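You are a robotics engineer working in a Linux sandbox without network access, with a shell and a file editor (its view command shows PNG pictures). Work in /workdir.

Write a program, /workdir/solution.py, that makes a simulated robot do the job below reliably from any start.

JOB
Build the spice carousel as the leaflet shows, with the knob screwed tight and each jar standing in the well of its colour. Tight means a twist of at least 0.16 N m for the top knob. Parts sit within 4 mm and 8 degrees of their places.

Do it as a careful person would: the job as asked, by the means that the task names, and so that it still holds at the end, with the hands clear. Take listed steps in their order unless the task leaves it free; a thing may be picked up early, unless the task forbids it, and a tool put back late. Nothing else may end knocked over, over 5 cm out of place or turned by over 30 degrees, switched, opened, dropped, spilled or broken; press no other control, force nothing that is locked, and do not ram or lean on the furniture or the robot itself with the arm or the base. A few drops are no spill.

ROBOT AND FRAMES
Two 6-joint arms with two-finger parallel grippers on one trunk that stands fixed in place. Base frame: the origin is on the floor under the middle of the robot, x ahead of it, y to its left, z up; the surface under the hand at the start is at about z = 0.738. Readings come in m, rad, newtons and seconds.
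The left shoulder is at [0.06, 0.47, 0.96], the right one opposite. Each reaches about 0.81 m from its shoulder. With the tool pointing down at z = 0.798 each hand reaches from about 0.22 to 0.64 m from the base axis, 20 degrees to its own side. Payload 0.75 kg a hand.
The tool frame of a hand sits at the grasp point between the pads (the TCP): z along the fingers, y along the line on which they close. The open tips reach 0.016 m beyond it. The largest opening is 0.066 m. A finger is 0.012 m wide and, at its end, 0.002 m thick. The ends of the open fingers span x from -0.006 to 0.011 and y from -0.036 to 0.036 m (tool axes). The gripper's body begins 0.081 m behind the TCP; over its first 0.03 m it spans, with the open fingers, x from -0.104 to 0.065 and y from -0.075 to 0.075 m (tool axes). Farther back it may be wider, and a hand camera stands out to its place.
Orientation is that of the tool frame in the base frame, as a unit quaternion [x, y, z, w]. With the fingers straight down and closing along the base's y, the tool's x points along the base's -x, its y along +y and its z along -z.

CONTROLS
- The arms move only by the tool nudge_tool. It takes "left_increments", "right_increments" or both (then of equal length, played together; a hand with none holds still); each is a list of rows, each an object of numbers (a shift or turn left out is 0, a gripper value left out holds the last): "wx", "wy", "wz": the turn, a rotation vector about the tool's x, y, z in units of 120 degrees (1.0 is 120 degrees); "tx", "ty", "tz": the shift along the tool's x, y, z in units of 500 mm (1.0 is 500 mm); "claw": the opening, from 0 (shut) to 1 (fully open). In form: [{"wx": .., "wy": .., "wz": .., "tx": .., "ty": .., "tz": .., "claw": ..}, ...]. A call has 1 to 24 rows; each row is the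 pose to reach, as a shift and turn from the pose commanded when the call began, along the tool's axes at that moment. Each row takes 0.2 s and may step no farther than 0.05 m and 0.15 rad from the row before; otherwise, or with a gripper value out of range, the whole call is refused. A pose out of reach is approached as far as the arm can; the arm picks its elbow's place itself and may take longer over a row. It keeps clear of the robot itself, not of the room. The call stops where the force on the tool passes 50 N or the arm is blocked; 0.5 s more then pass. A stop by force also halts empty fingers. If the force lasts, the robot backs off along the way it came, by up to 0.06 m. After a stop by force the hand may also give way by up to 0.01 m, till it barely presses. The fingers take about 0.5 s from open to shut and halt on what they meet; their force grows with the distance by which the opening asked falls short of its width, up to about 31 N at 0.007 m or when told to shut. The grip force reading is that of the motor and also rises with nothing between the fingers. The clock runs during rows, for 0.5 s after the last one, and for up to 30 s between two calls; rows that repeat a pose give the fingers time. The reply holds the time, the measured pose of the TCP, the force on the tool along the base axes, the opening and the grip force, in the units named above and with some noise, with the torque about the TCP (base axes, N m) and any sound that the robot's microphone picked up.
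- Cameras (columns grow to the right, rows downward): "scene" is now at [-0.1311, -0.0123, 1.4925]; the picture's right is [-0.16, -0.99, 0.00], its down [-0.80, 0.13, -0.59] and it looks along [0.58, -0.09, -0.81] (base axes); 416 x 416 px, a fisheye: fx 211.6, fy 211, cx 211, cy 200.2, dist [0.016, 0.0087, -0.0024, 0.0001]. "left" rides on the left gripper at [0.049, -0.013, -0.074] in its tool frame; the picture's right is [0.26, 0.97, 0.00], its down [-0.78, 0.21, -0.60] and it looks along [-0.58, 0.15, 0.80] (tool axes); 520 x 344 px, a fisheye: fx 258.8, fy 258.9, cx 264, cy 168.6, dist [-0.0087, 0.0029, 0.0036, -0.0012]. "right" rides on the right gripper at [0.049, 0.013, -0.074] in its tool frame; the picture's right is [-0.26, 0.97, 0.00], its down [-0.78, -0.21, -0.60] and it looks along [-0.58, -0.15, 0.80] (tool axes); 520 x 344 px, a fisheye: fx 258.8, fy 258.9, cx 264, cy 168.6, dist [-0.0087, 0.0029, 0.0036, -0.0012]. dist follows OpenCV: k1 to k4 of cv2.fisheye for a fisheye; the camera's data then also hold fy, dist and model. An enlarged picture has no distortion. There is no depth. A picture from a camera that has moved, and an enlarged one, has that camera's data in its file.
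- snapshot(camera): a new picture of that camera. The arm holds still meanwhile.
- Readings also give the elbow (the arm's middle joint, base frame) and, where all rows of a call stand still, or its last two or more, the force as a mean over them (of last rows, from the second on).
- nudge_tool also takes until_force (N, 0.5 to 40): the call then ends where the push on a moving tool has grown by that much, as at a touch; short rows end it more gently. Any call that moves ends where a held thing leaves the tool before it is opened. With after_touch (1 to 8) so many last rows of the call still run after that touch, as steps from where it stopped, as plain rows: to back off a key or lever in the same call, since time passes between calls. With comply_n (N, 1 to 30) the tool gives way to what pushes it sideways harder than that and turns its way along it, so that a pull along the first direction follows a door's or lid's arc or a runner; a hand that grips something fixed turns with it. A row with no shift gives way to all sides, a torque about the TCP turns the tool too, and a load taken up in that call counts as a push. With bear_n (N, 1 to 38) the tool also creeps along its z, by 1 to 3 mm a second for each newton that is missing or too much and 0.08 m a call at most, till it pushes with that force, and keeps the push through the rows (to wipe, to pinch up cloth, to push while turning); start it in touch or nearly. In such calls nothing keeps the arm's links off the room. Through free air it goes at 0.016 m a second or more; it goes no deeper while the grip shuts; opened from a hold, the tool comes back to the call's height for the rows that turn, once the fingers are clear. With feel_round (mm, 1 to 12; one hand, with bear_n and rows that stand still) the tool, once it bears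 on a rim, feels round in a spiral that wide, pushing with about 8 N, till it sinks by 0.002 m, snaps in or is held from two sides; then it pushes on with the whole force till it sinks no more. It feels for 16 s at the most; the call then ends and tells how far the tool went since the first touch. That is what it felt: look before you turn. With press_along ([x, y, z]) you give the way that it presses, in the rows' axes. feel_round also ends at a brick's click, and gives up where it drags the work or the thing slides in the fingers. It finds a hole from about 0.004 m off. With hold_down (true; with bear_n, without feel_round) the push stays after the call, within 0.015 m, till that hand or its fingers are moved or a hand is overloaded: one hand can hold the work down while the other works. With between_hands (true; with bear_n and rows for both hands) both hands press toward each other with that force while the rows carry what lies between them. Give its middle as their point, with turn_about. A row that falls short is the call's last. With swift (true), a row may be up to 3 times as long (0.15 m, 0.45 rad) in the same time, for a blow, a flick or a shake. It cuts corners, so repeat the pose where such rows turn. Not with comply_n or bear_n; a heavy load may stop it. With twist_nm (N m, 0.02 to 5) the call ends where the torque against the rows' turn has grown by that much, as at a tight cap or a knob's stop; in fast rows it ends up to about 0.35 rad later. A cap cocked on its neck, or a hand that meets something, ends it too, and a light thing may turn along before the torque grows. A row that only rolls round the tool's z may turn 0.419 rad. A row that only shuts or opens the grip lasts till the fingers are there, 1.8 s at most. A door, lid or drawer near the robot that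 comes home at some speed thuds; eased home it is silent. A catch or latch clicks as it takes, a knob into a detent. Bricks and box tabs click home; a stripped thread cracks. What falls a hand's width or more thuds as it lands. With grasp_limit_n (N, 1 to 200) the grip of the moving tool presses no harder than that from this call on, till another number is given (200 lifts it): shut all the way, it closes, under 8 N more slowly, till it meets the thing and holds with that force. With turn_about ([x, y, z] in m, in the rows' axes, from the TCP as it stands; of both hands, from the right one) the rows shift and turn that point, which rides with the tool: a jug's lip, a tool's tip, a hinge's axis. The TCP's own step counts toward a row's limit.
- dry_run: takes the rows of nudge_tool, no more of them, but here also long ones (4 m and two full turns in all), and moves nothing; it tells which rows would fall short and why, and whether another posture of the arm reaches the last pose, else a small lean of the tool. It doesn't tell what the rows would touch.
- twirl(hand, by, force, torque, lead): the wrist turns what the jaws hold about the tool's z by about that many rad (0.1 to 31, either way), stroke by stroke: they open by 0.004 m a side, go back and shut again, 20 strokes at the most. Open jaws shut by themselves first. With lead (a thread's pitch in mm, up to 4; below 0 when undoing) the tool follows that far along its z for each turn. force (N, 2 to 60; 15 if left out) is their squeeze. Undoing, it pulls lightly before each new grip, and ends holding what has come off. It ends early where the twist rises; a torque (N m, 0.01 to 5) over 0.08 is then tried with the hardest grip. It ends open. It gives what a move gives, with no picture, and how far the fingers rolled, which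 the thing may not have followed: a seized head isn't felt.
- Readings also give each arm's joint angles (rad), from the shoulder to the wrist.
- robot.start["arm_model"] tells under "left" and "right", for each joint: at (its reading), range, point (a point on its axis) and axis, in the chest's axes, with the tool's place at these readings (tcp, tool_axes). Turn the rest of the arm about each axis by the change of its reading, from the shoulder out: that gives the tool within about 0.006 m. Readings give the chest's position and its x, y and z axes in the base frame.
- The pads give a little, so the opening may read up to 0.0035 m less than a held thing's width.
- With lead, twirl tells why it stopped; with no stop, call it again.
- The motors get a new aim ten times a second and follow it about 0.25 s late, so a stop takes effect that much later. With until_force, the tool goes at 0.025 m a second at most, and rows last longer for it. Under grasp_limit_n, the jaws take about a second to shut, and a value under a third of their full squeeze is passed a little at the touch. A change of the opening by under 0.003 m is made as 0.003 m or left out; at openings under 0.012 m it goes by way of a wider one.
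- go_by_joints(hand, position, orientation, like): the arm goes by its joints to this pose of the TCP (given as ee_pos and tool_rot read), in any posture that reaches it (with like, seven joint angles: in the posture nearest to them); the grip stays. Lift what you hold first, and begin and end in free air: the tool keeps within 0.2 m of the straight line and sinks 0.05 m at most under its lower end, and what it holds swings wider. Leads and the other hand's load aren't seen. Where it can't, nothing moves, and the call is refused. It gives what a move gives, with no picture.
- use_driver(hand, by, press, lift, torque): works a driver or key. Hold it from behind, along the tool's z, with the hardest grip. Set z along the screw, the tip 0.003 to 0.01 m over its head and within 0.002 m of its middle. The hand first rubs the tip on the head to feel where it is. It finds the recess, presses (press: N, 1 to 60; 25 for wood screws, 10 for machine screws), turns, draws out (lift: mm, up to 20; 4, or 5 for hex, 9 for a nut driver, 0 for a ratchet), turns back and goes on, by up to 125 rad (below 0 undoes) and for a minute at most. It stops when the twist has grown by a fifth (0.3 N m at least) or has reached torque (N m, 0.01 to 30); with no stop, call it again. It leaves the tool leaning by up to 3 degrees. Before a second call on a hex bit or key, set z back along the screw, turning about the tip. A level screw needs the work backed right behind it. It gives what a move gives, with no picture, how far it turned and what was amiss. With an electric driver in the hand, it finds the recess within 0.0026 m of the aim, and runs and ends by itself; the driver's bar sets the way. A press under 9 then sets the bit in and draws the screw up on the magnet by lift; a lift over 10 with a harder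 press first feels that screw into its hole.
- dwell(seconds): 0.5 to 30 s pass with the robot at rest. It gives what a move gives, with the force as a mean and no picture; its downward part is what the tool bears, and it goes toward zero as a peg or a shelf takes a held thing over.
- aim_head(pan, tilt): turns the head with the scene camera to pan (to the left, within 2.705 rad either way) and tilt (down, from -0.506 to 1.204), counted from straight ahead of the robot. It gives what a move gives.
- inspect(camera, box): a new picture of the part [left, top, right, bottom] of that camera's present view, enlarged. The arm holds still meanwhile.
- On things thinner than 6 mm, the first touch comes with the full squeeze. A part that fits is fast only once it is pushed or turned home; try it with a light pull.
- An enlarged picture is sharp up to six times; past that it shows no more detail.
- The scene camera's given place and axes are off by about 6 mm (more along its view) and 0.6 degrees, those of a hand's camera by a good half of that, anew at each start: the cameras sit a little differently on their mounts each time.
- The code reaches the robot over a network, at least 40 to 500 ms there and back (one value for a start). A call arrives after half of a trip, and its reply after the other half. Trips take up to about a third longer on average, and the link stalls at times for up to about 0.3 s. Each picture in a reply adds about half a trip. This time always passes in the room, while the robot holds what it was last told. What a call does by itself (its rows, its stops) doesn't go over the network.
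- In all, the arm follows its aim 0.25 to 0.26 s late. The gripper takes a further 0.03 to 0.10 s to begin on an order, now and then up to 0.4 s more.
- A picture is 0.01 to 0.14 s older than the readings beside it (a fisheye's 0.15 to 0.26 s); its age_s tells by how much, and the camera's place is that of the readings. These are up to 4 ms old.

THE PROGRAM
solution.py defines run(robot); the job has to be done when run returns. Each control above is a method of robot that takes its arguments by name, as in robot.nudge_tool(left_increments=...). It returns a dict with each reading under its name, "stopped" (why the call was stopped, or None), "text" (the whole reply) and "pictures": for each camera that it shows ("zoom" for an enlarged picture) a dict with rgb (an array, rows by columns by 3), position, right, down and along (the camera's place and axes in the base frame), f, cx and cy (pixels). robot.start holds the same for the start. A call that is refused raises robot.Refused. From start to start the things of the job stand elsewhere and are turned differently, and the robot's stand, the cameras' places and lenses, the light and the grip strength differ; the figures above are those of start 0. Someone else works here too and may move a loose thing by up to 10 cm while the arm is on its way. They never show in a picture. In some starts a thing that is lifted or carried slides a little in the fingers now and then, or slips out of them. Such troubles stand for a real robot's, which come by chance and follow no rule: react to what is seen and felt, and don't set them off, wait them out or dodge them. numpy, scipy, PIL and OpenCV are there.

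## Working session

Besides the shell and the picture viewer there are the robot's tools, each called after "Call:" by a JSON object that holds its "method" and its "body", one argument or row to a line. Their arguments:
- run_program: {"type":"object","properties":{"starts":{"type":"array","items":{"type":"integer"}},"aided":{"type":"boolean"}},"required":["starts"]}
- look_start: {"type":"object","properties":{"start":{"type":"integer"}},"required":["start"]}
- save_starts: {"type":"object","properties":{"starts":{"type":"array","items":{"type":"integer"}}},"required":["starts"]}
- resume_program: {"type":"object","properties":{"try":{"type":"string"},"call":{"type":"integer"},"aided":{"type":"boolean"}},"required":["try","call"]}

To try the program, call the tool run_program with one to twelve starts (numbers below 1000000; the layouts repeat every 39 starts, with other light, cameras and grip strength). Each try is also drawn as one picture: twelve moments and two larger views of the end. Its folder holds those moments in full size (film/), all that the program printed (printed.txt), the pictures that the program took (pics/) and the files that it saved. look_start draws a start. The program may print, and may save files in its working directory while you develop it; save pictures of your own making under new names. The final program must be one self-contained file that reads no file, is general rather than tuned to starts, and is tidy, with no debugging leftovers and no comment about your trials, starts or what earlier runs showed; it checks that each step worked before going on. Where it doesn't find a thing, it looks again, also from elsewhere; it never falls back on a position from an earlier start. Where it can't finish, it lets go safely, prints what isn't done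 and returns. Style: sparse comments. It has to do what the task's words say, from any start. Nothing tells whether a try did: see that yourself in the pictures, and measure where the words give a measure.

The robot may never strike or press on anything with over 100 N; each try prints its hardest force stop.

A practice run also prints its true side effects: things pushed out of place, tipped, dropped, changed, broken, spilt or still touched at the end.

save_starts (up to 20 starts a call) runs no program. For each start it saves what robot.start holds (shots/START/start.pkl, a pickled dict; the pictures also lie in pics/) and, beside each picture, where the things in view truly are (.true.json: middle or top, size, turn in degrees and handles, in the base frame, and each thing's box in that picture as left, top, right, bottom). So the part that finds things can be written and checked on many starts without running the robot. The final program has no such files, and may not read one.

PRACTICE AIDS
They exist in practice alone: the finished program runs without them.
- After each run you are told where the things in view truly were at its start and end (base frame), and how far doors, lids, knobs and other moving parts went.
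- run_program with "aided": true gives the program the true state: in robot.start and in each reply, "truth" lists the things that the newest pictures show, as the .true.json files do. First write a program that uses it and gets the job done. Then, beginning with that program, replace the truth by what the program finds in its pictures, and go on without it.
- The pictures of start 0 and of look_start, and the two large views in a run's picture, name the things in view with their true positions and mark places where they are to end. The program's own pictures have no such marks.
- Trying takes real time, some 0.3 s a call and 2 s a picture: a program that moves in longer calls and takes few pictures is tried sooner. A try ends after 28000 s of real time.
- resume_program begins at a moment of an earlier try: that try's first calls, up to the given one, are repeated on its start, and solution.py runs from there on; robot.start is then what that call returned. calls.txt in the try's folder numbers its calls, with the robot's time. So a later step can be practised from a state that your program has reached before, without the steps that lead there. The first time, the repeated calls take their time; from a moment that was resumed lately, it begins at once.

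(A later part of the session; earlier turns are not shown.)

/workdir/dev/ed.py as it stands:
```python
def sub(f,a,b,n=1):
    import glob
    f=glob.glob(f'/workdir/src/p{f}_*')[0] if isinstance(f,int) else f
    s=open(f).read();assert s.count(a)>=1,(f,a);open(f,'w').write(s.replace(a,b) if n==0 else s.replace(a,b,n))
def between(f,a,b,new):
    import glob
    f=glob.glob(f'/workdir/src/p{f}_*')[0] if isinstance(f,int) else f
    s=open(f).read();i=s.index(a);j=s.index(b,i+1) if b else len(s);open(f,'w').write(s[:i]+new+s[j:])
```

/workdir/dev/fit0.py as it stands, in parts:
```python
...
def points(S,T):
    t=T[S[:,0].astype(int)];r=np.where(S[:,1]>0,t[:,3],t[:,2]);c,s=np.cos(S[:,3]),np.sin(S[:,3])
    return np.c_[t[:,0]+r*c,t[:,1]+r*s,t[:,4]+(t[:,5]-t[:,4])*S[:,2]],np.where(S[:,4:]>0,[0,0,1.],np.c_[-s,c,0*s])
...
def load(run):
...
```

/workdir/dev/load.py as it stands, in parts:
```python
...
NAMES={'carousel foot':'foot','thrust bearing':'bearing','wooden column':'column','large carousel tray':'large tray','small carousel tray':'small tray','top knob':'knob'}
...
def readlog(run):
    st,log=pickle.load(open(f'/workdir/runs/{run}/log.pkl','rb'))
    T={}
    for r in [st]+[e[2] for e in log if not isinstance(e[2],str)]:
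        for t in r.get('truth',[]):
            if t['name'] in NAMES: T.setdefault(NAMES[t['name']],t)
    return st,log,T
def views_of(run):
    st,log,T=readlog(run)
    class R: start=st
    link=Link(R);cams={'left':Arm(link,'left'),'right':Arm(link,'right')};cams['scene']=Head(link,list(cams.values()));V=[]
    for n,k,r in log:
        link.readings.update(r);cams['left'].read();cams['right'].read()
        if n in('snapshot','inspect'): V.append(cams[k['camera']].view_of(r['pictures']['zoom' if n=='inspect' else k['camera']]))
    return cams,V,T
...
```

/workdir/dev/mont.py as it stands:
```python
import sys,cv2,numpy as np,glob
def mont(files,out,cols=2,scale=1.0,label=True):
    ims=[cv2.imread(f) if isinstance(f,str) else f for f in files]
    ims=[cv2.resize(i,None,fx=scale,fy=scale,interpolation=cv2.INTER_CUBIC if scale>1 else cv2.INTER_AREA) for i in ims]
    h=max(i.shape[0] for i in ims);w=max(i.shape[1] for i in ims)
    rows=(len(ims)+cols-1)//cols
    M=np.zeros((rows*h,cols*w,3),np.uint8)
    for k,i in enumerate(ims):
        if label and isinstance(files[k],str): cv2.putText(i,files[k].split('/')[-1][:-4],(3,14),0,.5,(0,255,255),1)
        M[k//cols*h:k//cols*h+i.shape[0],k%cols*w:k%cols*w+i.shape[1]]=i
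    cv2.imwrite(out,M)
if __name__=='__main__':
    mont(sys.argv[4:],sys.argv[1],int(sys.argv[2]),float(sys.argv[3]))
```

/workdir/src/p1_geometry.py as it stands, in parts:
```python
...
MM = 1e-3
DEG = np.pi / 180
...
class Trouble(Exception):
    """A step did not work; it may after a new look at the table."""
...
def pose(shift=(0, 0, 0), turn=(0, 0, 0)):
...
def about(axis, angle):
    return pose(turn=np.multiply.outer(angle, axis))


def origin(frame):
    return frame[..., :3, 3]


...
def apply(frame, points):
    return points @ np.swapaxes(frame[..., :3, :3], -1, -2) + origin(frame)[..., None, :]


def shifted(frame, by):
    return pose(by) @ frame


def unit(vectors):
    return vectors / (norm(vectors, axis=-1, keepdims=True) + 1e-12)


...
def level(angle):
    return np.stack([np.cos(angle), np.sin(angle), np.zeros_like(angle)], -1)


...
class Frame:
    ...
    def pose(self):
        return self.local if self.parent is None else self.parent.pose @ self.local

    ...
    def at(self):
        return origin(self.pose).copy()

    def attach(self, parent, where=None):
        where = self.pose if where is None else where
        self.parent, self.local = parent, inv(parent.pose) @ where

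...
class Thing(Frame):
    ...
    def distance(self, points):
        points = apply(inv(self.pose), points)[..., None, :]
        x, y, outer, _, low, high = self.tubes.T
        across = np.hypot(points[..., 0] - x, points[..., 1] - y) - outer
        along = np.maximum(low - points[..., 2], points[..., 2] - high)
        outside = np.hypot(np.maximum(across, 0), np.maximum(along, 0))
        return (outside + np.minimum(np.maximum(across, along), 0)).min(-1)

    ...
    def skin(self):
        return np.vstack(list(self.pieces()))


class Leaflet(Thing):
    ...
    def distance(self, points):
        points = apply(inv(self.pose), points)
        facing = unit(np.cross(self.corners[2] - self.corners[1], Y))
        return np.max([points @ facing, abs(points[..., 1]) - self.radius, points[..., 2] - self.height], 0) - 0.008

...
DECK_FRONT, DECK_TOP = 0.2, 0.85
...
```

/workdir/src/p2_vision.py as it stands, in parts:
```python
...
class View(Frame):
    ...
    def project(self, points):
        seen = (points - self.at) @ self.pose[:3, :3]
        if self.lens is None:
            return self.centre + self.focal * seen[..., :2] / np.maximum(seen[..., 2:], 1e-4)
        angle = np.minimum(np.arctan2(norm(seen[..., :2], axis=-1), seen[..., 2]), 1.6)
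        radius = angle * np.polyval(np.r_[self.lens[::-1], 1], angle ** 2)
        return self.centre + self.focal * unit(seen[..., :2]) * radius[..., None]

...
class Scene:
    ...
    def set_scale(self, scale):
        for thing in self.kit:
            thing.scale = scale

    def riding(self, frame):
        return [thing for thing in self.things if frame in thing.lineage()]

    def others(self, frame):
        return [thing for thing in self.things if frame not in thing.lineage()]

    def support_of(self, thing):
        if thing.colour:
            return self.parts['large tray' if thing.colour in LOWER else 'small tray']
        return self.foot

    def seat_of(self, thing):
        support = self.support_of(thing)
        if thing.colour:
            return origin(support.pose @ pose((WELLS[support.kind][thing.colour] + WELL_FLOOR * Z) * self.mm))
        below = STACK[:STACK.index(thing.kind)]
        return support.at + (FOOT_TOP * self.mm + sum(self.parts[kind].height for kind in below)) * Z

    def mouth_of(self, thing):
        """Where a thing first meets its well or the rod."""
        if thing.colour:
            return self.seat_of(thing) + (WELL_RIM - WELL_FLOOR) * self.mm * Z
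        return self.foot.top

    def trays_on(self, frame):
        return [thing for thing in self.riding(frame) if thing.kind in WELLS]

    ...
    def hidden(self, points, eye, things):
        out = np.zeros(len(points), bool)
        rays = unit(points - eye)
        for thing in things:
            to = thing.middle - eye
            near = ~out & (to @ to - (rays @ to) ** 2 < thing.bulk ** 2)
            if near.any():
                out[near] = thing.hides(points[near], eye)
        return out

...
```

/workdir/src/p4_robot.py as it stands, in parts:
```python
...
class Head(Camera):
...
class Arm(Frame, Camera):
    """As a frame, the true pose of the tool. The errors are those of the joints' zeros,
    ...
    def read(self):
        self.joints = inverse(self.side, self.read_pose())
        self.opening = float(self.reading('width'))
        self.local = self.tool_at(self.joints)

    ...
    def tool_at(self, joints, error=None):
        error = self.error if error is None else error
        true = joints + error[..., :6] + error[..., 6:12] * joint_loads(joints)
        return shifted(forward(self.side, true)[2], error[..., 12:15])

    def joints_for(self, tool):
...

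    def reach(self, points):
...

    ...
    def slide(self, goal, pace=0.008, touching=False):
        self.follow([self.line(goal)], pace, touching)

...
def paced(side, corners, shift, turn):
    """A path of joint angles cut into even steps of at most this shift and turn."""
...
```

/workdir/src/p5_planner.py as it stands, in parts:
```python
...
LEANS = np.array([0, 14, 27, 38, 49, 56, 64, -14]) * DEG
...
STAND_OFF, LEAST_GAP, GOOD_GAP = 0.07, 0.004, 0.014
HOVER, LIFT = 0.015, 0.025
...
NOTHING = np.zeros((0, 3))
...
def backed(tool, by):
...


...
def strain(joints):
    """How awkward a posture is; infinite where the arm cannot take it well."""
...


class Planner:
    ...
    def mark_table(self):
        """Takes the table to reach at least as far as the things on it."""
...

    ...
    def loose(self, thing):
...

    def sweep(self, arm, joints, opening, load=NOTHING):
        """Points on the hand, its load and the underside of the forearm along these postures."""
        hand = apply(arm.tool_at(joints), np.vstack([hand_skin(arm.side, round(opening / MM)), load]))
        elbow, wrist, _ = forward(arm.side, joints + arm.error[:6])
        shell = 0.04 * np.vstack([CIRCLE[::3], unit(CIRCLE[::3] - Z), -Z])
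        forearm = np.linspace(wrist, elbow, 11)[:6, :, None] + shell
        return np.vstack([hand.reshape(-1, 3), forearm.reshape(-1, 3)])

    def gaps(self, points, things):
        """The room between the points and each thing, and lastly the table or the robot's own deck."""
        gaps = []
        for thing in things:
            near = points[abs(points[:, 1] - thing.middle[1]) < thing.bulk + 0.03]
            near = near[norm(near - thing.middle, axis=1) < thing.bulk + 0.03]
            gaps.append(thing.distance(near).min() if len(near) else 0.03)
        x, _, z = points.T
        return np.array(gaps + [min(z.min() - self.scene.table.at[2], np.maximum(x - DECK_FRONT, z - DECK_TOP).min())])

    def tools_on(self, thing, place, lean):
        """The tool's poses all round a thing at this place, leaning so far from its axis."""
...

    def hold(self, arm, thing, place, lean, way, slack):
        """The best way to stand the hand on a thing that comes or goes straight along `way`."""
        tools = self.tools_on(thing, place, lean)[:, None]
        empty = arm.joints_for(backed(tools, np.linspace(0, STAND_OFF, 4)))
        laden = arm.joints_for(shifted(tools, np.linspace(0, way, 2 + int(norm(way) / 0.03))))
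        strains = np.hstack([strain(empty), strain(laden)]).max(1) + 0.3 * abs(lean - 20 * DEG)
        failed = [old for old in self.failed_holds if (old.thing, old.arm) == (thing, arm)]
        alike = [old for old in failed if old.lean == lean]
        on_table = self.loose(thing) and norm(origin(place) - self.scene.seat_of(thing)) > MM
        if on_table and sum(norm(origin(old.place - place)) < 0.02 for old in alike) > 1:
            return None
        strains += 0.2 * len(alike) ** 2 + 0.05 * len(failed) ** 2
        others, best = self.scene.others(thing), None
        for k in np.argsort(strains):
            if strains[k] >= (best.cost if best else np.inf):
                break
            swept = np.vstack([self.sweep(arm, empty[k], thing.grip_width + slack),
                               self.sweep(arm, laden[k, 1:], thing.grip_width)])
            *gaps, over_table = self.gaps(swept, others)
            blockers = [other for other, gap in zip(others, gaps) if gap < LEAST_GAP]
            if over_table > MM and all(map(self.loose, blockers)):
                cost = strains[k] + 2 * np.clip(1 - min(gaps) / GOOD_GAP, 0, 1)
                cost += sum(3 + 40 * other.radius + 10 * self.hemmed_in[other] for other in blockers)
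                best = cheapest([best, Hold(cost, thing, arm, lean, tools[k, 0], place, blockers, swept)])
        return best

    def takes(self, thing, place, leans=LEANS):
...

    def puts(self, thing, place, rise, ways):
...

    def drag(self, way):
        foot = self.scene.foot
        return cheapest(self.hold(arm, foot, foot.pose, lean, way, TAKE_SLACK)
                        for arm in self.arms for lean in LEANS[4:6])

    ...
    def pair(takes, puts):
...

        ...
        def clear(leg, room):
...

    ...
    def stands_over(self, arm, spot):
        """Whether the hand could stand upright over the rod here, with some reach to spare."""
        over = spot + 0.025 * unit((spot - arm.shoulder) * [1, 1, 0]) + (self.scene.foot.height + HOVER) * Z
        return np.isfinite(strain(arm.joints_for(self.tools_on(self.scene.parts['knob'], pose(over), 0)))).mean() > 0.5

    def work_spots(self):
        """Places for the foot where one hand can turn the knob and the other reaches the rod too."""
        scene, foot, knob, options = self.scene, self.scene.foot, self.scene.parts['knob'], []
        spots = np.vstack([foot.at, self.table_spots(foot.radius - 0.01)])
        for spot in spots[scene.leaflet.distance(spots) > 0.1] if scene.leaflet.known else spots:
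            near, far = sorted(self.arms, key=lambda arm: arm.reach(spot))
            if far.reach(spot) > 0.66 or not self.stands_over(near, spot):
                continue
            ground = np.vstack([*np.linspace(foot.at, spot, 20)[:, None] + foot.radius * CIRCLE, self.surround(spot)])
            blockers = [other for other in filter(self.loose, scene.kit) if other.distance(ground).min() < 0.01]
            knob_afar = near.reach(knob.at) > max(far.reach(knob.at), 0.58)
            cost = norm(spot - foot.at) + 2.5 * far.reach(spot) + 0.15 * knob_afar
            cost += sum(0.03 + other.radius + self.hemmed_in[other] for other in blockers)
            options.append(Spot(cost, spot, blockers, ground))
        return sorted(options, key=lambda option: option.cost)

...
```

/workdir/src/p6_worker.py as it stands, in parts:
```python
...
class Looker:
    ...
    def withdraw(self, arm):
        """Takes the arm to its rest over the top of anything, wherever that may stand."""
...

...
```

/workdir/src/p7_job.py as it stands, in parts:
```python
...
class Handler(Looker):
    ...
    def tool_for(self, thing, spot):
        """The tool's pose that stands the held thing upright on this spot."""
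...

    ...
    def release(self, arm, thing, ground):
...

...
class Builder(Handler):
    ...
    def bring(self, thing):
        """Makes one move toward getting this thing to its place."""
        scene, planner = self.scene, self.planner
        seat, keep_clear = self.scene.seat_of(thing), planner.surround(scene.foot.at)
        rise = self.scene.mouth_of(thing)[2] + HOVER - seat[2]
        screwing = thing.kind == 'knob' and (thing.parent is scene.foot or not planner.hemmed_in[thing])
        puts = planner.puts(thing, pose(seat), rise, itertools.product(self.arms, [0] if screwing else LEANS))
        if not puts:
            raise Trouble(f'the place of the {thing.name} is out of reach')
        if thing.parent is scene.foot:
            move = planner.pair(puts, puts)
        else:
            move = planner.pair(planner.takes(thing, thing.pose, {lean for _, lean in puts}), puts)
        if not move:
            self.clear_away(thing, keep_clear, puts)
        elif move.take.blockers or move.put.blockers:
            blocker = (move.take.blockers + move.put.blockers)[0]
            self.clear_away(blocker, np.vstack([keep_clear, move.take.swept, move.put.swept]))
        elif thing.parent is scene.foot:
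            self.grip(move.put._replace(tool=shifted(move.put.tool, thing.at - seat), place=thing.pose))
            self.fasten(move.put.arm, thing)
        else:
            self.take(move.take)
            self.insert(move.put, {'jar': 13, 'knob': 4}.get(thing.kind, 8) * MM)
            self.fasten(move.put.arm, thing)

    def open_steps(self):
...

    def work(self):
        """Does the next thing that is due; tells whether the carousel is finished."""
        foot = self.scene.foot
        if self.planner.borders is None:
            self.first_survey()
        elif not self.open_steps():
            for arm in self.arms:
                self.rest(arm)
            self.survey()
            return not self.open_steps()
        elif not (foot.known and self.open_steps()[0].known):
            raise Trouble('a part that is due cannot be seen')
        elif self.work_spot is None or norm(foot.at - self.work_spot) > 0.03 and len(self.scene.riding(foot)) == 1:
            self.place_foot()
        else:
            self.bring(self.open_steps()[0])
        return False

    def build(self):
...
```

```bash
cd /workdir; cat > dev/psim.py <<'EOF'
# planner-only simulation: psim.py seed...
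import sys,json,time
exec(open('/workdir/dev/load.py').read())
ERR=[pickle.load(open(f,'rb')) for f in sorted(glob.glob('/workdir/dev/states/*.pkl'))]
LEAF={}
def world(seed):
    rng=np.random.default_rng(seed);n=seed%39;S=ERR[rng.integers(len(ERR))]
    class R: start=S['readings']
    B=Builder(R);sc=B.scene;T={}
    for f in glob.glob(f'/workdir/shots/{n}/pics/*.true.json'):
        for t in json.load(open(f))['things']: T[NAMES.get(t['name'],t['name'])]=t
    sc.set_scale(rng.uniform(.93,1.07));z=0.738+rng.uniform(-.01,.01);sc.table.local=pose(z*Z)
    W=pose(np.r_[rng.normal(size=2)*.015,0],rng.normal()*2*DEG*Z)
    for t in sc.kit:
        if t.name not in T: return None,None
        t.attach(sc.table,W@pose([*T[t.name]['centre'][:2],z],rng.uniform(-3,3)*Z))
    for a in B.arms:
        a.error=rng.normal(size=len(a.error))*a.error_doubt*.7;a.error[6:12]=S['arms'][a.name]['error'][6:12];a.joints=a.rest;a.local=a.tool_at(a.rest);a.aim_known=True;a.opening=.066
    B.planner.mark_table();return B,rng
LOG=[]
def _follow(s,legs,*a,**k):
    s.joints=np.atleast_2d(list(legs)[-1])[-1];s.local=s.tool_at(s.joints)
Arm.follow=_follow
def _open(s,o): s.opening=min(o,.066) if o else B.hold.thing.grip_width
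Arm.set_opening=_open;Arm.act=lambda s,*a,**k:None;Arm.look=Head.look=lambda s:None
Arm.haul=lambda s,g,l:s.slide(shifted(g,np.r_[rng.normal(size=2)*.006,0]))
for _n in('sight','gauge','watch','close_up'): setattr(Builder,_n,lambda s,*a,**k:None)
def _survey(s):
    for a in s.arms: s.withdraw(a)
Builder.survey=_survey;Builder.track=lambda s,*a:1;Builder.thread_catches=lambda s,a:True
def _fasten(s,arm,t):
    sc=s.scene;arm.slide(s.tool_for(t,sc.seat_of(t)));s.release(arm,t,sc.support_of(t));LOG.append(f'{t.name[:3]}{arm.name[0].upper()}{s.hold.lean/DEG:.0f}')
    if t.kind=='knob' and s.hold.lean==0: s.knob_twist=.3
    if t.kind=='bearing': sc.foot.attach(sc.table,shifted(sc.foot.pose,np.r_[rng.normal(size=2)*.004,0]))
    for tr in sc.trays_on(sc.foot): tr.local=tr.local@about(Z,rng.normal()*2*DEG)
Builder.fasten=_fasten
_sd=Builder.set_down
def _sd2(s,h): _sd(s,h);LOG.append('('+h.thing.name[:3]+')')
Builder.set_down=_sd2
_route=Planner.route
def _route2(s,arm,goal):
    r=_route(s,arm,goal);held=s.scene.riding(arm);load=np.vstack([NOTHING]+[apply(inv(arm.pose)@t.pose,t.skin()) for t in held])
    g=s.gaps(s.sweep(arm,paced(arm.side,r[1],.015,.1),arm.opening,load),s.scene.others(arm)).min()
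    if g<.007: LOG.append(f'!{g*1e3:.0f}')
    return r
Planner.route=_route2
if __name__=='__main__':
  import io
  for seed in map(int,sys.argv[1:]):
    B,rng=world(seed);LOG.clear();t0=time.process_time()
    if not B: print(seed,'skip');continue
    out=io.StringIO()
    with contextlib.redirect_stdout(out): B.build()
    tr=Counter(l[21:] for l in out.getvalue().split('\n') if l)
    print(seed,'FAIL' if B.open_steps() else 'ok',f'{time.process_time()-t0:.0f}s',B.scene.foot.at[:2],'moves',sum(l[0]=='(' for l in LOG),' '.join(LOG) if tr or os.environ.get('V') else ' '.join(l for l in LOG if l[0]=='!'),dict(tr) or '',flush=True)
EOF
export OMP_NUM_THREADS=1 OPENBLAS_NUM_THREADS=1; (timeout 500 python3 dev/psim.py $(seq 0 2 38) > /tmp/a.txt 2>&1 &  timeout 500 python3 dev/psim.py $(seq 1 2 38) >/tmp/b.txt 2>&1; wait); sort -n /tmp/a.txt /tmp/b.txt | cut -c1-260
```

```text
0 ok 28s [ 0.33 -0.02] moves 3  
1 ok 26s [0.31 0.03] moves 1  
2 skip
3 ok 32s [ 0.33 -0.04] moves 3 (bea) (kno) beaL49 larL49 redL56 yelR0 greL14 bluR14 whiR14 colR27 smaR14 knoR0 oraR14 purR14 blaL27 (pin) pinL27 {'the left arm finds no free way.': 1}
4 ok 32s [ 0.38 -0.06] moves 4  
5 ok 28s [0.36 0.05] moves 4  
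6 ok 26s [0.35 0.04] moves 2  
7 ok 26s [ 0.37 -0.06] moves 2  
8 ok 29s [ 0.37 -0.03] moves 4  
9 ok 28s [0.33 0.01] moves 3  
10 ok 30s [ 0.32 -0.04] moves 5  
11 ok 25s [ 0.38 -0.09] moves 3  
12 ok 27s [0.35 0.04] moves 3  
13 ok 25s [ 0.35 -0.03] moves 1  
14 ok 25s [0.38 0.04] moves 1 !6 
15 ok 32s [ 0.34 -0.02] moves 2 !5 
16 ok 31s [ 0.35 -0.04] moves 4  
17 ok 26s [0.35 0.03] moves 2  
18 ok 31s [0.33 0.04] moves 3  
19 FAIL 32s [ 0.32 -0.02] moves 2 (bea) (whi) beaR49 larL49 redL27 yelR-14 greL14 {'there is no way to move the blue jar.': 8}
20 ok 24s [ 0.36 -0.03] moves 1  
21 ok 26s [0.4  0.08] moves 2  
22 ok 34s [ 0.33 -0.03] moves 3 !-22 
23 ok 31s [ 0.3  -0.02] moves 3  
24 ok 27s [ 0.37 -0.06] moves 2  
25 ok 26s [ 0.35 -0.03] moves 0  
26 ok 29s [ 0.36 -0.02] moves 2 !7 
27 ok 39s [0.34 0.  ] moves 2 (kno) (ora) beaL49 larL49 redL14 yelR27 greL14 bluR49 whiL49 colR27 smaR14 knoR27 knoL0 oraL14 purL38 blaL14 pinL14 {'there is no way to move the knob.': 1}
28 ok 32s [ 0.33 -0.02] moves 4 (bea) (col) (kno) beaR49 larL49 redR38 yelR0 greL14 bluR14 whiR27 colL27 smaR14 knoR0 oraL27 purL14 blaL14 (pin) pinL27 {'the left arm finds no free way.': 1}
29 ok 27s [0.34 0.03] moves 3  
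30 skip
31 ok 26s [0.32 0.02] moves 1 !7 
32 ok 32s [ 0.34 -0.03] moves 5  
34 ok 27s [0.38 0.06] moves 3  
```

```bash
cd /workdir; export OMP_NUM_THREADS=1 OPENBLAS_NUM_THREADS=1; cat > /tmp/t.py <<'EOF'
__name__='x'
exec(open('/workdir/dev/psim.py').read())
import cProfile,pstats
B,rng=world(19);pr=cProfile.Profile();pr.enable();B.build();pr.disable()
pstats.Stats(pr).sort_stats('tottime').print_stats(5)
sc,pl=B.scene,B.planner;t=sc.jars['blue'];print(t.at,[a.reach(t.at) for a in B.arms],sc.foot.at)
print({(a.name,round(l/DEG)):(round(h.cost,1),[b.name for b in h.blockers]) for (a,l),h in pl.takes(t,t.pose).items()})
print({(a.name,round(l/DEG)):round(h.cost,1) for (a,l),h in pl.puts(t,pose(sc.seat_of(t)),.025,itertools.product(B.arms,LEANS)).items()})
print([(o.name,o.at[:2]) for o in sc.kit if norm(o.at-t.at)<.15])
EOF
cat > /tmp/t2.py <<'EOF'
__name__='x'
exec(open('/workdir/dev/psim.py').read())
_r3=Planner.route
def r4(s,arm,goal):
    n=len(LOG);r=_r3(s,arm,goal)
    if len(LOG)>n:
        o=s.scene.others(arm)
        for j in (arm.joints,goal):
            g=s.gaps(s.sweep(arm,j[None],arm.opening),o);print(LOG[-3:],arm.name,origin(arm.tool_at(j)),j,([x.name for x in o]+['table'])[g.argmin()],g.min(),[t.name for t in s.scene.riding(arm)])
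    return r
Planner.route=r4
B,rng=world(22);B.build()
EOF
python3 /tmp/t.py 2>&1 | sed 's/np.float64//g' | grep -v "^$\|Looking" | cut -c1-300 > /tmp/a.txt & python3 /tmp/t2.py; wait; cat /tmp/a.txt
```

```text
['(ora)', '(pin)', '!-22'] right [ 0.28 -0.01  0.82] [ 1.41  0.77  1.39 -1.01  1.16  2.03] table -0.020762765976735542 []
['(ora)', '(pin)', '!-22'] right [0.27 0.09 0.86] [ 1.21  0.66  1.29 -0.06  0.64 -0.09] table 0.017687361900478593 []
         16966336 function calls (16318796 primitive calls) in 41.608 seconds
   Ordered by: internal time
   List reduced from 301 to 5 due to restriction <5>
   ncalls  tottime  percall  cumtime  percall filename:lineno(function)
     7416    6.317    0.001   23.135    0.003 /workdir/src/p5_planner.py:61(gaps)
   829566    5.905    0.000    5.905    0.000 {method 'reduce' of 'numpy.ufunc' objects}
   317621    4.252    0.000    8.810    0.000 /workdir/src/p1_geometry.py:30(pose)
    11951    3.524    0.000    5.463    0.000 /workdir/src/p1_geometry.py:249(distance)
1049871/438802    1.405    0.000    1.405    0.000 /workdir/src/p1_geometry.py:101(pose)
[ 0.21 -0.36  0.73] [(0.8471758714437168), (0.179695325261906)] [ 0.32 -0.02  0.73]
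{}
{('left', 0): (0.8), ('left', 14): (0.1), ('left', 27): (0.2), ('left', 38): (0.5), ('left', 49): (0.8), ('left', 56): (0.9), ('left', 64): (1.1), ('left', -14): (0.6), ('right', 0): (0.9), ('right', 14): (0.4), ('right', 27): (0.4), ('right', 38): (0.4), ('right', -14): (0.6)}
[('blue jar', array([ 0.21, -0.36]))]
```

```bash
cd /workdir; export OMP_NUM_THREADS=1 OPENBLAS_NUM_THREADS=1; grep -n "DECK_\|WORK_AREA" src/* | head; sed -n 20,40p src/p1_geometry.py; sed -n 92,112p src/p1_geometry.py; sed -n 225,262p src/p1_geometry.py; grep -n "def hand_blocks" -B2 -A28 src/p1_geometry.py; python3 - <<'EOF'
import json,glob,numpy as np
P=[]
for n in range(39):
    for t in json.load(open(f'/workdir/shots/{n}/pics/000_scene.true.json'))['things']:
        if t['name']!='leaflet': P.append(t['centre'][:2])
P=np.array(P);print(P.min(0),P.max(0),np.sort(P[:,0])[:10]);r=np.hypot(P[:,0]-.06,abs(P[:,1])-.47);print(np.sort(r)[:8].round(3),np.sort(r)[-5:].round(3))
EOF
```

```text
src/p1_geometry.py:304:DECK_FRONT, DECK_TOP = 0.2, 0.85
src/p3_finder.py:3:WORK_AREA = np.array([[0.17, -0.68], [0.84, 0.68]])
src/p3_finder.py:43:        inside = (abs(spots[:, :2] - spots[:, :2].clip(*WORK_AREA)) <= margin).all(1)
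src/p5_planner.py:47:        spots = np.array(list(itertools.product(*map(np.arange, *WORK_AREA, (0.012, 0.012)), self.scene.table.at[2:])))
src/p5_planner.py:69:        return np.array(gaps + [min(z.min() - self.scene.table.at[2], np.maximum(x - DECK_FRONT, z - DECK_TOP).min())])
DEG = np.pi / 180
X, Y, Z = np.eye(3)


class Trouble(Exception):
    """A step did not work; it may after a new look at the table."""


# ---------------------------------------------------------------- poses

def pose(shift=(0, 0, 0), turn=(0, 0, 0)):
    shift, turn = np.broadcast_arrays(np.asarray(shift, float), np.asarray(turn, float))
    out = np.zeros(shift.shape[:-1] + (4, 4))
    out[..., :3, :3] = Rotation.from_rotvec(turn.reshape(-1, 3).copy()).as_matrix().reshape(turn.shape + (3,))
    out[..., :3, 3] = shift
    out[..., 3, 3] = 1
    return out


def about(axis, angle):
    return pose(turn=np.multiply.outer(angle, axis))
    """Standard deviations of a pose, from mm and degrees."""
    return np.array([xy * MM, xy * MM, z * MM, tilt * DEG, tilt * DEG, yaw * DEG])


class Frame:
    def __init__(self, parent=None, local=None):
        self.parent = parent
        self.local = np.eye(4) if local is None else local

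    @property
    def pose(self):
        return self.local if self.parent is None else self.parent.pose @ self.local

    @property
    def at(self):
        return origin(self.pose).copy()

    def attach(self, parent, where=None):
        where = self.pose if where is None else where
        self.parent, self.local = parent, inv(parent.pose) @ where

            if 's' in edges and away > 1.2 * outer:
                count = int(min((high - low) * away / norm(eye) / spacing, 50))
                heights = low + (high - low) * (np.arange(count) + 0.5) / max(count, 1)
                for side in (1, -1):
                    foot = centre + outer * level(bearing_of(eye - centre) + side * np.arccos(outer / away))
                    points.append(foot + np.outer(heights, Z))
                    tangents.append(np.tile(Z, (count, 1)))
        return np.vstack(points), np.vstack(tangents)

    def hides(self, points, eye):
        back = inv(self.pose)
        points = apply(back, points)[:, None]
        ray = apply(back, eye[None]) - points + 1e-9
        x, y, outer, inner, low, high = (self.tubes + np.array([0, 0, -1, 1, 1, -1]) * 0.3 * MM).T
        px, py = points[..., 0] - x, points[..., 1] - y
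        flat = ray[..., 0] ** 2 + ray[..., 1] ** 2
        nearest = -(px * ray[..., 0] + py * ray[..., 1]) / flat
        wide, narrow = (np.sqrt(np.maximum(nearest ** 2 - (px ** 2 + py ** 2 - r ** 2) / flat, 0))
                        for r in (outer, inner))
        ends = (np.array([low, high])[:, None] - points[..., 2]) / ray[..., 2]
        enter = np.maximum(np.maximum(nearest - wide, ends.min(0)), 0)
        leave = np.minimum(np.minimum(nearest + wide, ends.max(0)), 1)
        return ((enter < leave) & ((enter < nearest - narrow) | (leave > nearest + narrow))).any(1)

    def distance(self, points):
        points = apply(inv(self.pose), points)[..., None, :]
        x, y, outer, _, low, high = self.tubes.T
        across = np.hypot(points[..., 0] - x, points[..., 1] - y) - outer
        along = np.maximum(low - points[..., 2], points[..., 2] - high)
        outside = np.hypot(np.maximum(across, 0), np.maximum(along, 0))
        return (outside + np.minimum(np.maximum(across, along), 0)).min(-1)

    def pieces(self):
        """Points on each convex piece, in the thing's own frame."""
        for x, y, outer, _, low, high in self.tubes:
            ring = [x, y, 0] + outer * level(np.arange(0, 2 * np.pi, min(0.012 / outer, 0.53)))
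            yield np.vstack([ring + z * Z for z in np.linspace(low, high, 2 + int((high - low) / 0.025))])

311-
312-@functools.lru_cache(maxsize=None)
313:def hand_blocks(side, opening_mm):
314-    """Corners of the convex blocks that make up a hand, in tool axes; the camera is last."""
315-    half = opening_mm / 2
316-    knuckle = box((-26, 26), (half + 6, half + 27), [-45])
317-    finger = [np.vstack([box((-6, 6), (half, half + 2.5), [16]), knuckle]),
318-              np.vstack([knuckle, box((-20, 20), (half + 6, half + 26), [-81])])]
319-    bracket = np.vstack([box([-30], (-22, 22), (-116, -140)), box([-107], (-23, 23), (-104, -135))])
320-    return finger + [block * [1, -1, 1] for block in finger] + [
321-        box((-20, 20), (-75, 75), (-80, -96)), box((-28, 31), (-75, 75), (-94, -101)),
322-        box((-33, 24), (-26, 26), (-100, -220)), bracket,
323-        box((25, 65), (side * 14 - 13, side * 14 + 13), (-65, -88))]
324-
325-
326-@functools.lru_cache(maxsize=None)
327-def hand_skin(side, opening_mm):
328-    points = []
329-    for block in hand_blocks(side, opening_mm):
330-        corners = block.reshape(2, 2, 2, 3)
331-        sizes = [norm(np.diff(corners, axis=k), axis=-1).max() for k in range(3)]
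332-        grid = np.array(list(itertools.product(*[np.linspace(0, 1, 2 + int(s / 0.014)) for s in sizes])))
333-        grid = grid[(grid % 1 == 0).any(1)]
334-        shares = np.stack([1 - grid, grid], -1)
335-        points.append(np.einsum('na,nb,nc,abcd->nd', shares[:, 0], shares[:, 1], shares[:, 2], corners))
336-    return np.vstack(points)
337-
338-
339-def shoulder_of(side):
340-    """`side` is 1 for the right arm and -1 for the left."""
341-    return np.array([0.06, -0.47 * side, 0.96])
[ 0.234 -0.509] [0.74  0.565] [0.234 0.249 0.253 0.269 0.272 0.272 0.273 0.276 0.28  0.282]
[0.204 0.233 0.234 0.235 0.24  0.241 0.243 0.243] [0.722 0.723 0.735 0.741 0.745]
```

```bash
cd /workdir; export OMP_NUM_THREADS=1 OPENBLAS_NUM_THREADS=1; cat dev/moves.py | head -30; python3 - <<'EOF'
import json,glob,numpy as np
for n in range(39):
    for t in json.load(open(f'/workdir/shots/{n}/pics/000_scene.true.json'))['things']:
        if t['centre'][0]<.272: print(n,t['name'],t['centre'])
EOF
cat > /tmp/t2.py <<'EOF'
__name__='x'
exec(open('/workdir/dev/psim.py').read())
_s3=Builder.set_down
def s4(s,h):
    _s3(s,h);a=h.arm;print(h.thing.name,h.lean/DEG,a.joints,a.joints_for(backed(h.tool,STAND_OFF)),s.planner.gaps(h.swept,[]),s.planner.gaps(s.planner.sweep(a,a.joints[None],a.opening),[]))
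    if h.thing.name=='pink jar': sys.exit()
Builder.set_down=s4
B,rng=world(22);B.build()
EOF
python3 /tmp/t2.py
```

```text
exec(open('/workdir/dev/load.py').read())
for run in sys.argv[1:]:
    st,log=pickle.load(open(f'/workdir/runs/{run}/log.pkl','rb'));T={};R=dict(st)
    for i,(n,k,r) in enumerate(log,1):
        if isinstance(r,str): continue
        P=dict(R);R.update(r)
        for t in r.get('truth',[]):
            c=np.array(t['centre']);o=T.get(t['name'],c);T[t['name']]=c
            d=lambda R,c:min(norm(R[h+'_ee_pos']-c) for h in('left','right'))
            if norm(c-o)>.008 and d(P,o)>.105: print(run,i,n,len(list(k.values())[0]) if n=='nudge_tool' else '',t['name'],o,c,'moved %.3f'%norm(c-o),'hand before %.3f after %.3f / %.3f'%(d(P,o),d(R,o),d(R,c)),R['clock'])
1 cumin jar [0.269, -0.161, 0.776]
17 turmeric jar [0.249, -0.273, 0.772]
19 cumin jar [0.234, -0.363, 0.775]
35 oregano jar [0.253, 0.244, 0.775]
orange jar 0.0 [ 0.87  0.35  1.73 -0.07  0.98 -0.08] [ 0.87  0.35  1.73 -0.07  0.98 -0.08] [0.05] [0.07]
pink jar 14.0 [ 0.51  0.66  1.26  0.03  0.99 -0.11] [ 0.51  0.66  1.26  0.03  0.99 -0.11] [0.05] [0.12]
```

View /workdir/runs/052_start88/film.png

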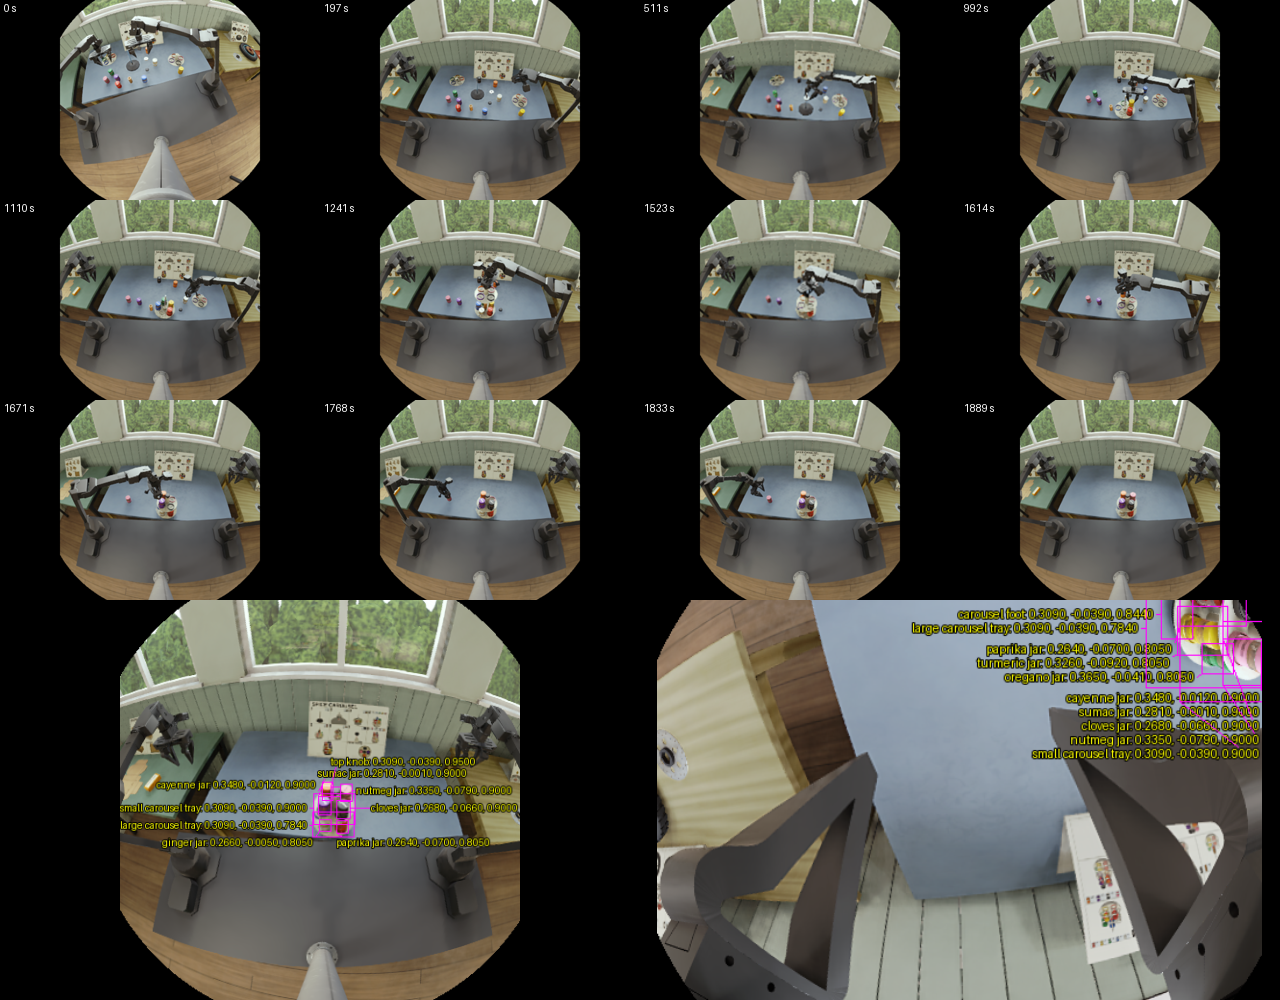

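```bash
cd /workdir; export OMP_NUM_THREADS=1 OPENBLAS_NUM_THREADS=1; python3 - <<'EOF'
import json,glob,pickle,numpy as np
for s in (80,81,83,85,88,91):
    A={t['name']:t['centre'] for t in json.load(open(f'/workdir/shots/{s%39}/pics/000_scene.true.json'))['things']}
    Bq={t['name']:t['centre'] for t in pickle.load(open(f'/workdir/runs/052_start{s}/log.pkl','rb'))[0]['truth']}
    print(s,[(np.round(np.subtract(Bq[k],A[k])[:2]*1e3).astype(int).tolist()) for k in list(A)[:7] if k in Bq])
EOF
python3 dev/moves.py $(ls runs | grep "^052\|^044") 2>&1 | cut -c1-150 | head -30; grep -n "def middle" -B1 -A4 src/p1_geometry.py; du -sh runs; df -h . | tail -1
```

```text
80 [[0, 0], [0, 0], [0, 0], [0, 0], [0, 0], [0, 0], [0, 0]]
81 [[0, 0], [0, 0], [0, 0], [0, 0], [0, 0], [0, 0], [0, 0]]
83 [[0, 0], [0, 0], [0, 0], [0, 0], [0, 0], [0, 0], [0, 0]]
85 [[0, 0], [0, 0], [0, 0], [0, 0], [0, 0], [0, 0], [0, 0]]
88 [[0, 0], [0, 0], [0, 0], [0, 0], [0, 0], [0, 0], [0, 0]]
91 [[0, 0], [0, 0], [0, 0], [0, 0], [0, 0], [0, 0], [0, 0]]
044_start0 630 dwell  wooden column [ 0.43 -0.29  0.75] [ 0.41 -0.29  0.75] moved 0.018 hand before 0.161 after 0.161 / 0.166 1144.0
044_start30 575 nudge_tool 24 oregano jar [ 0.4  -0.04  0.81] [ 0.4  -0.05  0.81] moved 0.012 hand before 0.200 after 0.184 / 0.185 1016.6
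044_start30 575 nudge_tool 24 cumin jar [0.38 0.02 0.81] [0.38 0.01 0.81] moved 0.012 hand before 0.199 after 0.185 / 0.184 1016.6
044_start30 575 nudge_tool 24 ginger jar [0.31 0.01 0.81] [0.32 0.01 0.81] moved 0.009 hand before 0.197 after 0.184 / 0.182 1016.6
044_start31 638 nudge_tool 14 top knob [0.58 0.39 0.75] [0.56 0.46 0.75] moved 0.074 hand before 0.482 after 0.481 / 0.534 1112.5
044_start33 827 nudge_tool 23 cumin jar [ 0.38 -0.01  0.81] [ 0.38 -0.01  0.81] moved 0.009 hand before 0.163 after 0.161 / 0.163 1413.4
044_start34 696 nudge_tool 22 top knob [0.49 0.15 0.74] [0.44 0.18 0.74] moved 0.061 hand before 0.520 after 0.083 / 0.103 1299.8
044_start35 76 nudge_tool 20 carousel foot [ 0.45 -0.12  0.86] [ 0.5  -0.14  0.86] moved 0.054 hand before 0.216 after 0.189 / 0.170 171.7
044_start36 803 nudge_tool 24 oregano jar [0.31 0.02 0.8 ] [0.31 0.03 0.8 ] moved 0.009 hand before 0.159 after 0.157 / 0.158 1545.8
044_start36 803 nudge_tool 24 cumin jar [ 0.31 -0.04  0.8 ] [ 0.3  -0.04  0.8 ] moved 0.011 hand before 0.160 after 0.158 / 0.158 1545.8
044_start36 803 nudge_tool 24 ginger jar [ 0.37 -0.07  0.8 ] [ 0.36 -0.06  0.8 ] moved 0.009 hand before 0.159 after 0.160 / 0.157 1545.8
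044_start38 116 nudge_tool 19 turmeric jar [ 0.32 -0.28  0.77] [ 0.39 -0.27  0.77] moved 0.067 hand before 0.124 after 0.114 / 0.085 236.3
052_start81 181 nudge_tool 24 small carousel tray [ 0.48 -0.45  0.77] [ 0.46 -0.54  0.77] moved 0.096 hand before 0.175 after 0.394 / 0.485 327.4
052_start81 831 nudge_tool 23 ginger jar [ 0.39 -0.03  0.8 ] [ 0.39 -0.03  0.8 ] moved 0.008 hand before 0.160 after 0.159 / 0.161 1465.7
052_start82 116 nudge_tool 24 cumin jar [ 0.43 -0.26  0.77] [ 0.52 -0.24  0.77] moved 0.091 hand before 0.114 after 0.091 / 0.147 250.0
052_start84 169 nudge_tool 10 sumac jar [0.34 0.03 0.77] [0.44 0.01 0.77] moved 0.098 hand before 0.147 after 0.101 / 0.144 350.6
052_start86 33 nudge_tool 19 carousel foot [0.5  0.04 0.85] [ 0.47 -0.04  0.85] moved 0.089 hand before 0.250 after 0.268 / 0.350 61.9
194-    @property
195:    def middle(self):
196-        return self.at + axis_of(self.pose) * self.height / 2
197-
198-    @property
199-    def top(self):
--
285-    @property
286:    def middle(self):
287-        return apply(self.pose, self.corners).mean(0)
288-
289-    def distance(self, points):
290-        points = apply(inv(self.pose), points)
19G	runs
/dev/vda        252G   22G   60G  27% /
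```

```bash
cd /workdir; export OMP_NUM_THREADS=1 OPENBLAS_NUM_THREADS=1; cat > /tmp/e.py <<'EOF'
exec(open('dev/ed.py').read())
sub(5,"""        for thing in things:
            near = points[abs(points[:, 1] - thing.middle[1]) < thing.bulk + 0.03]
            near = near[norm(near - thing.middle, axis=1) < thing.bulk + 0.03]
""","""        for thing in things:
            middle, scope = thing.middle, thing.bulk + 0.03
            near = points[abs(points[:, 1] - middle[1]) < scope]
            near = near[norm(near - middle, axis=1) < scope]
""")
sub(5,"""        empty = arm.joints_for(backed(tools, np.linspace(0, STAND_OFF, 4)))
""","""        backs = backed(tools, np.linspace(0, STAND_OFF, 4))
        empty = arm.joints_for(np.hstack([backs, shifted(backs, way)]) if thing is self.scene.foot else backs)
""")
sub(5,"""        failed = [old for old in self.failed_holds if (old.thing, old.arm) == (thing, arm)]
""","""        failed = self.failures(arm, thing)
""")
sub(5,"""    def sweep(self, arm, joints""","""    def failures(self, arm, thing):
        return [hold for hold in self.failed_holds if (hold.arm, hold.thing) == (arm, thing)]

    def sweep(self, arm, joints""")
sub(5,"""    def drag(self, way):""",'''    def seatings(self, thing, leans):
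        """The holds that take a thing to its place; if there is a choice, by an arm
        that has not kept failing with it and that can lift a jar over its neighbours."""
        seat = self.scene.seat_of(thing)
        rises = [thing.height] * (thing.kind == 'jar') + [self.scene.mouth_of(thing)[2] - seat[2]]
        trusty = [arm for arm in self.arms if len(self.failures(arm, thing)) < 3]
        for arms, rise in itertools.product((trusty, self.arms), rises):
            puts = self.puts(thing, pose(seat), rise + HOVER, itertools.product(arms, leans))
            if puts:
                return puts
        raise Trouble(f'the place of the {thing.name} is out of reach')

    def drag(self, way):''')
between(5,"        over = spot + 0.025","\n    def work_spots","""        knob, outward = self.scene.parts['knob'], unit((spot - arm.shoulder) * [1, 1, 0])
        over = spot - self.scene.foot.at + self.scene.seat_of(knob) + STAND_OFF * Z + 0.03 * outward
        return np.isfinite(strain(arm.joints_for(self.tools_on(knob, pose(over), 0)))).mean() > 0.5
""")
between(7,"        rise = self.scene.mouth_of(thing)[2] + HOVER - seat[2]","        if thing.parent is scene.foot:\n            move = planner.pair(puts, puts)",
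"""        screwing = thing.kind == 'knob' and (thing.parent is scene.foot or not planner.hemmed_in[thing])
        puts = planner.seatings(thing, [0] if screwing else LEANS)
""")
sub(7,"seat, keep_clear = self.scene.seat_of(thing), planner","seat, keep_clear = scene.seat_of(thing), planner")
sub(7,"norm(foot.at - self.work_spot) > 0.03 and","norm(foot.at - self.work_spot) > 0.022 and")
f='/workdir/dev/psim.py'
sub(f,"W=pose(np.r_[rng.normal(size=2)*.015,0],rng.normal()*2*DEG*Z)","W=pose(np.r_[rng.normal(size=2)*.004,0])")
sub(f,"    sc.set_scale(","""    if n in(2,30): T=pickle.load(open(f'/workdir/dev/T{n}.pkl','rb'))
    sc.set_scale(""")
sub(f,"_sd=Builder.set_down","""_bring=Builder.bring
def _bring2(s,t):
    sc=s.scene
    if rng.random()<.06:
        o=rng.choice([o for o in sc.kit if s.planner.loose(o)] or [None])
        for _ in range(30 if o else 0):
            p=shifted(o.pose,rng.uniform(.05,.1)*level(rng.uniform(0,7)));pts=apply(p,o.skin());c=origin(p)
            if pts[:,0].min()>.22 and c[0]<.75 and abs(c[1])<.58 and .2<min(a.reach(c) for a in s.arms)<.75 and min(x.distance(pts).min() for x in sc.others(o))>.02:
                o.attach(sc.table,p);LOG.append(f'<{o.name[:3]}{c[:2]}>');break
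    _bring(s,t)
Builder.bring=_bring2
_sd=Builder.set_down""")
exec(open('/workdir/dev/load.py').read())
for n,r in((2,'052_start80'),(30,'044_start30')): pickle.dump(readlog(r)[2],open(f'/workdir/dev/T{n}.pkl','wb'))
EOF
python3 /tmp/e.py; (timeout 560 python3 dev/psim.py $(seq 0 2 38) > /tmp/a.txt 2>&1 &  timeout 560 python3 dev/psim.py $(seq 1 2 38) >/tmp/b.txt 2>&1; wait); sort -n /tmp/a.txt /tmp/b.txt | cut -c1-260
```

```text
0 ok 26s [ 0.35 -0.04] moves 3 !6 
1 ok 26s [0.32 0.05] moves 2  
2 ok 31s [0.34 0.06] moves 4  
3 ok 26s [ 0.34 -0.05] moves 2  
4 ok 33s [0.36 0.07] moves 5  
5 ok 28s [0.37 0.09] moves 3  
6 ok 26s [0.36 0.05] moves 4  
7 ok 22s [ 0.39 -0.1 ] moves 3  
8 ok 26s [ 0.38 -0.08] moves 4  
9 ok 28s [0.33 0.05] moves 3  
10 ok 30s [ 0.32 -0.04] moves 4  
11 ok 25s [ 0.4 -0.1] moves 5  
12 ok 31s [0.37 0.07] moves 6  
13 ok 26s [ 0.34 -0.06] moves 2  
14 ok 27s [0.33 0.05] moves 3  
15 ok 27s [ 0.35 -0.07] moves 4  
16 ok 26s [ 0.32 -0.05] moves 3  
17 ok 25s [0.37 0.09] moves 2  
18 ok 26s [0.35 0.09] moves 2  
19 ok 28s [ 0.33 -0.05] moves 2  
20 ok 25s [ 0.37 -0.05] moves 1  
21 ok 27s [0.37 0.08] moves 3  
22 ok 31s [ 0.36 -0.07] moves 3 !2 
23 ok 29s [ 0.33 -0.06] moves 2  
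24 ok 26s [ 0.34 -0.07] moves 2  
25 ok 22s [ 0.35 -0.06] moves 0  
26 ok 23s [ 0.34 -0.03] moves 1  
27 ok 32s [0.37 0.07] moves 5  
28 ok 27s [ 0.33 -0.05] moves 3  
29 ok 31s [0.34 0.06] moves 4  
30 ok 31s [ 0.35 -0.06] moves 5  
31 ok 24s [0.33 0.05] moves 2  
32 ok 34s [ 0.33 -0.06] moves 5  
33 ok 27s [ 0.34 -0.07] moves 5 !1 
34 ok 27s [0.35 0.06] moves 2  
35 ok 25s [ 0.31 -0.07] moves 2  
36 ok 24s [ 0.36 -0.07] moves 4  
37 ok 30s [ 0.35 -0.07] moves 5  
```

```bash
cd /workdir; export OMP_NUM_THREADS=1 OPENBLAS_NUM_THREADS=1; cat > /tmp/t2.py <<'EOF'
__name__='x'
exec(open('/workdir/dev/psim.py').read())
_r3=Planner.route
def r4(s,arm,goal):
    n=len(LOG);r=_r3(s,arm,goal)
    if len(LOG)>n:
        o=s.scene.others(arm)
        for j in (arm.joints,r[1][0],r[1][1],goal):
            g=s.gaps(s.sweep(arm,j[None],arm.opening),o);print(LOG[-3:],arm.name,origin(arm.tool_at(j)),j,([x.name for x in o]+['table'])[g.argmin()],g.min().round(4),[t.name for t in s.scene.riding(arm)])
    return r
Planner.route=r4
B,rng=world(int(sys.argv[1]));B.build()
EOF
python3 /tmp/t2.py 22 > /tmp/a.txt & python3 /tmp/t2.py 33; wait; cat /tmp/a.txt
```

```text
['beaR49', 'larL49', '!1'] left [ 0.29 -0.04  0.86] [ 1.35  0.58  1.68 -1.19  0.59  1.76] table 0.0013 []
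['beaR49', 'larL49', '!1'] left [ 0.29 -0.04  0.86] [ 1.35  0.58  1.68 -1.19  0.59  1.76] table 0.0013 []
['beaR49', 'larL49', '!1'] left [0.31 0.48 1.11] [-0.   -0.35  1.76  0.    1.73 -0.  ] foot 0.03 []
['beaR49', 'larL49', '!1'] left [0.31 0.48 1.11] [-0.   -0.35  1.76 -0.    1.73 -0.  ] foot 0.03 []
['beaL49', 'larL49', '!2'] left [ 0.31 -0.04  0.84] [ 1.31  0.65  1.6  -1.25  0.63  1.8 ] table 0.0023 []
['beaL49', 'larL49', '!2'] left [ 0.31 -0.04  0.84] [ 1.31  0.65  1.6  -1.25  0.63  1.8 ] table 0.0023 []
['beaL49', 'larL49', '!2'] left [0.46 0.15 0.86] [ 0.67  0.52  1.5   0.04  0.91 -0.09] foot 0.03 []
['beaL49', 'larL49', '!2'] left [0.46 0.15 0.86] [ 0.67  0.52  1.5   0.04  0.91 -0.09] foot 0.03 []
```

```bash
cd /workdir; export OMP_NUM_THREADS=1 OPENBLAS_NUM_THREADS=1; cat > /tmp/e.py <<'EOF'
exec(open('dev/ed.py').read())
sub(5,'''and lastly the table or the robot's own deck."""''','''then the robot's own deck and lastly the table."""''')
sub(5,"gaps + [min(z.min() - self.scene.table.at[2], np.maximum(x - DECK_FRONT, z - DECK_TOP).min())])","gaps + [np.maximum(x - DECK_FRONT, z - DECK_TOP).min(), z.min() - self.scene.table.at[2]])")
sub(5,"*gaps, over_table = self.gaps","*gaps, off_deck, over_table = self.gaps")
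sub(5,"if over_table > MM and","if min(off_deck, over_table) > MM and")
sub(5,"np.clip(1 - min(gaps) / GOOD_GAP","np.clip(1 - min(*gaps, off_deck) / GOOD_GAP")
sub(5,"STAND_OFF * Z + 0.03 * outward","STAND_OFF * Z + 0.024 * outward")
EOF
python3 /tmp/e.py; cat > /tmp/t.py <<'EOF'
exec(open('/workdir/dev/load.py').read())
cams,V,T=views_of('052_start88');v=V[0]
im=cv2.resize(v.image,None,fx=3,fy=3,interpolation=cv2.INTER_CUBIC).clip(0,255).astype(np.uint8)[...,::-1].copy()
for x,c in((.2,(0,255,0)),(.18,(0,0,255))):
    for y in np.arange(-.6,.6,.03):
        p=(v.project(np.array([x,y,.833]))+.5)*3;cv2.circle(im,tuple(p.astype(int).tolist()),1,c,-1)
cv2.imwrite('/tmp/m.png',im[550:900,100:1150])
EOF
python3 /tmp/t.py;  (timeout 3000 python3 dev/psim.py $(seq 39 2 194) > /tmp/a.txt 2>&1 &  timeout 3000 python3 dev/psim.py $(seq 40 2 194) >/tmp/b.txt 2>&1 &) 
```

```text
(no output)
```

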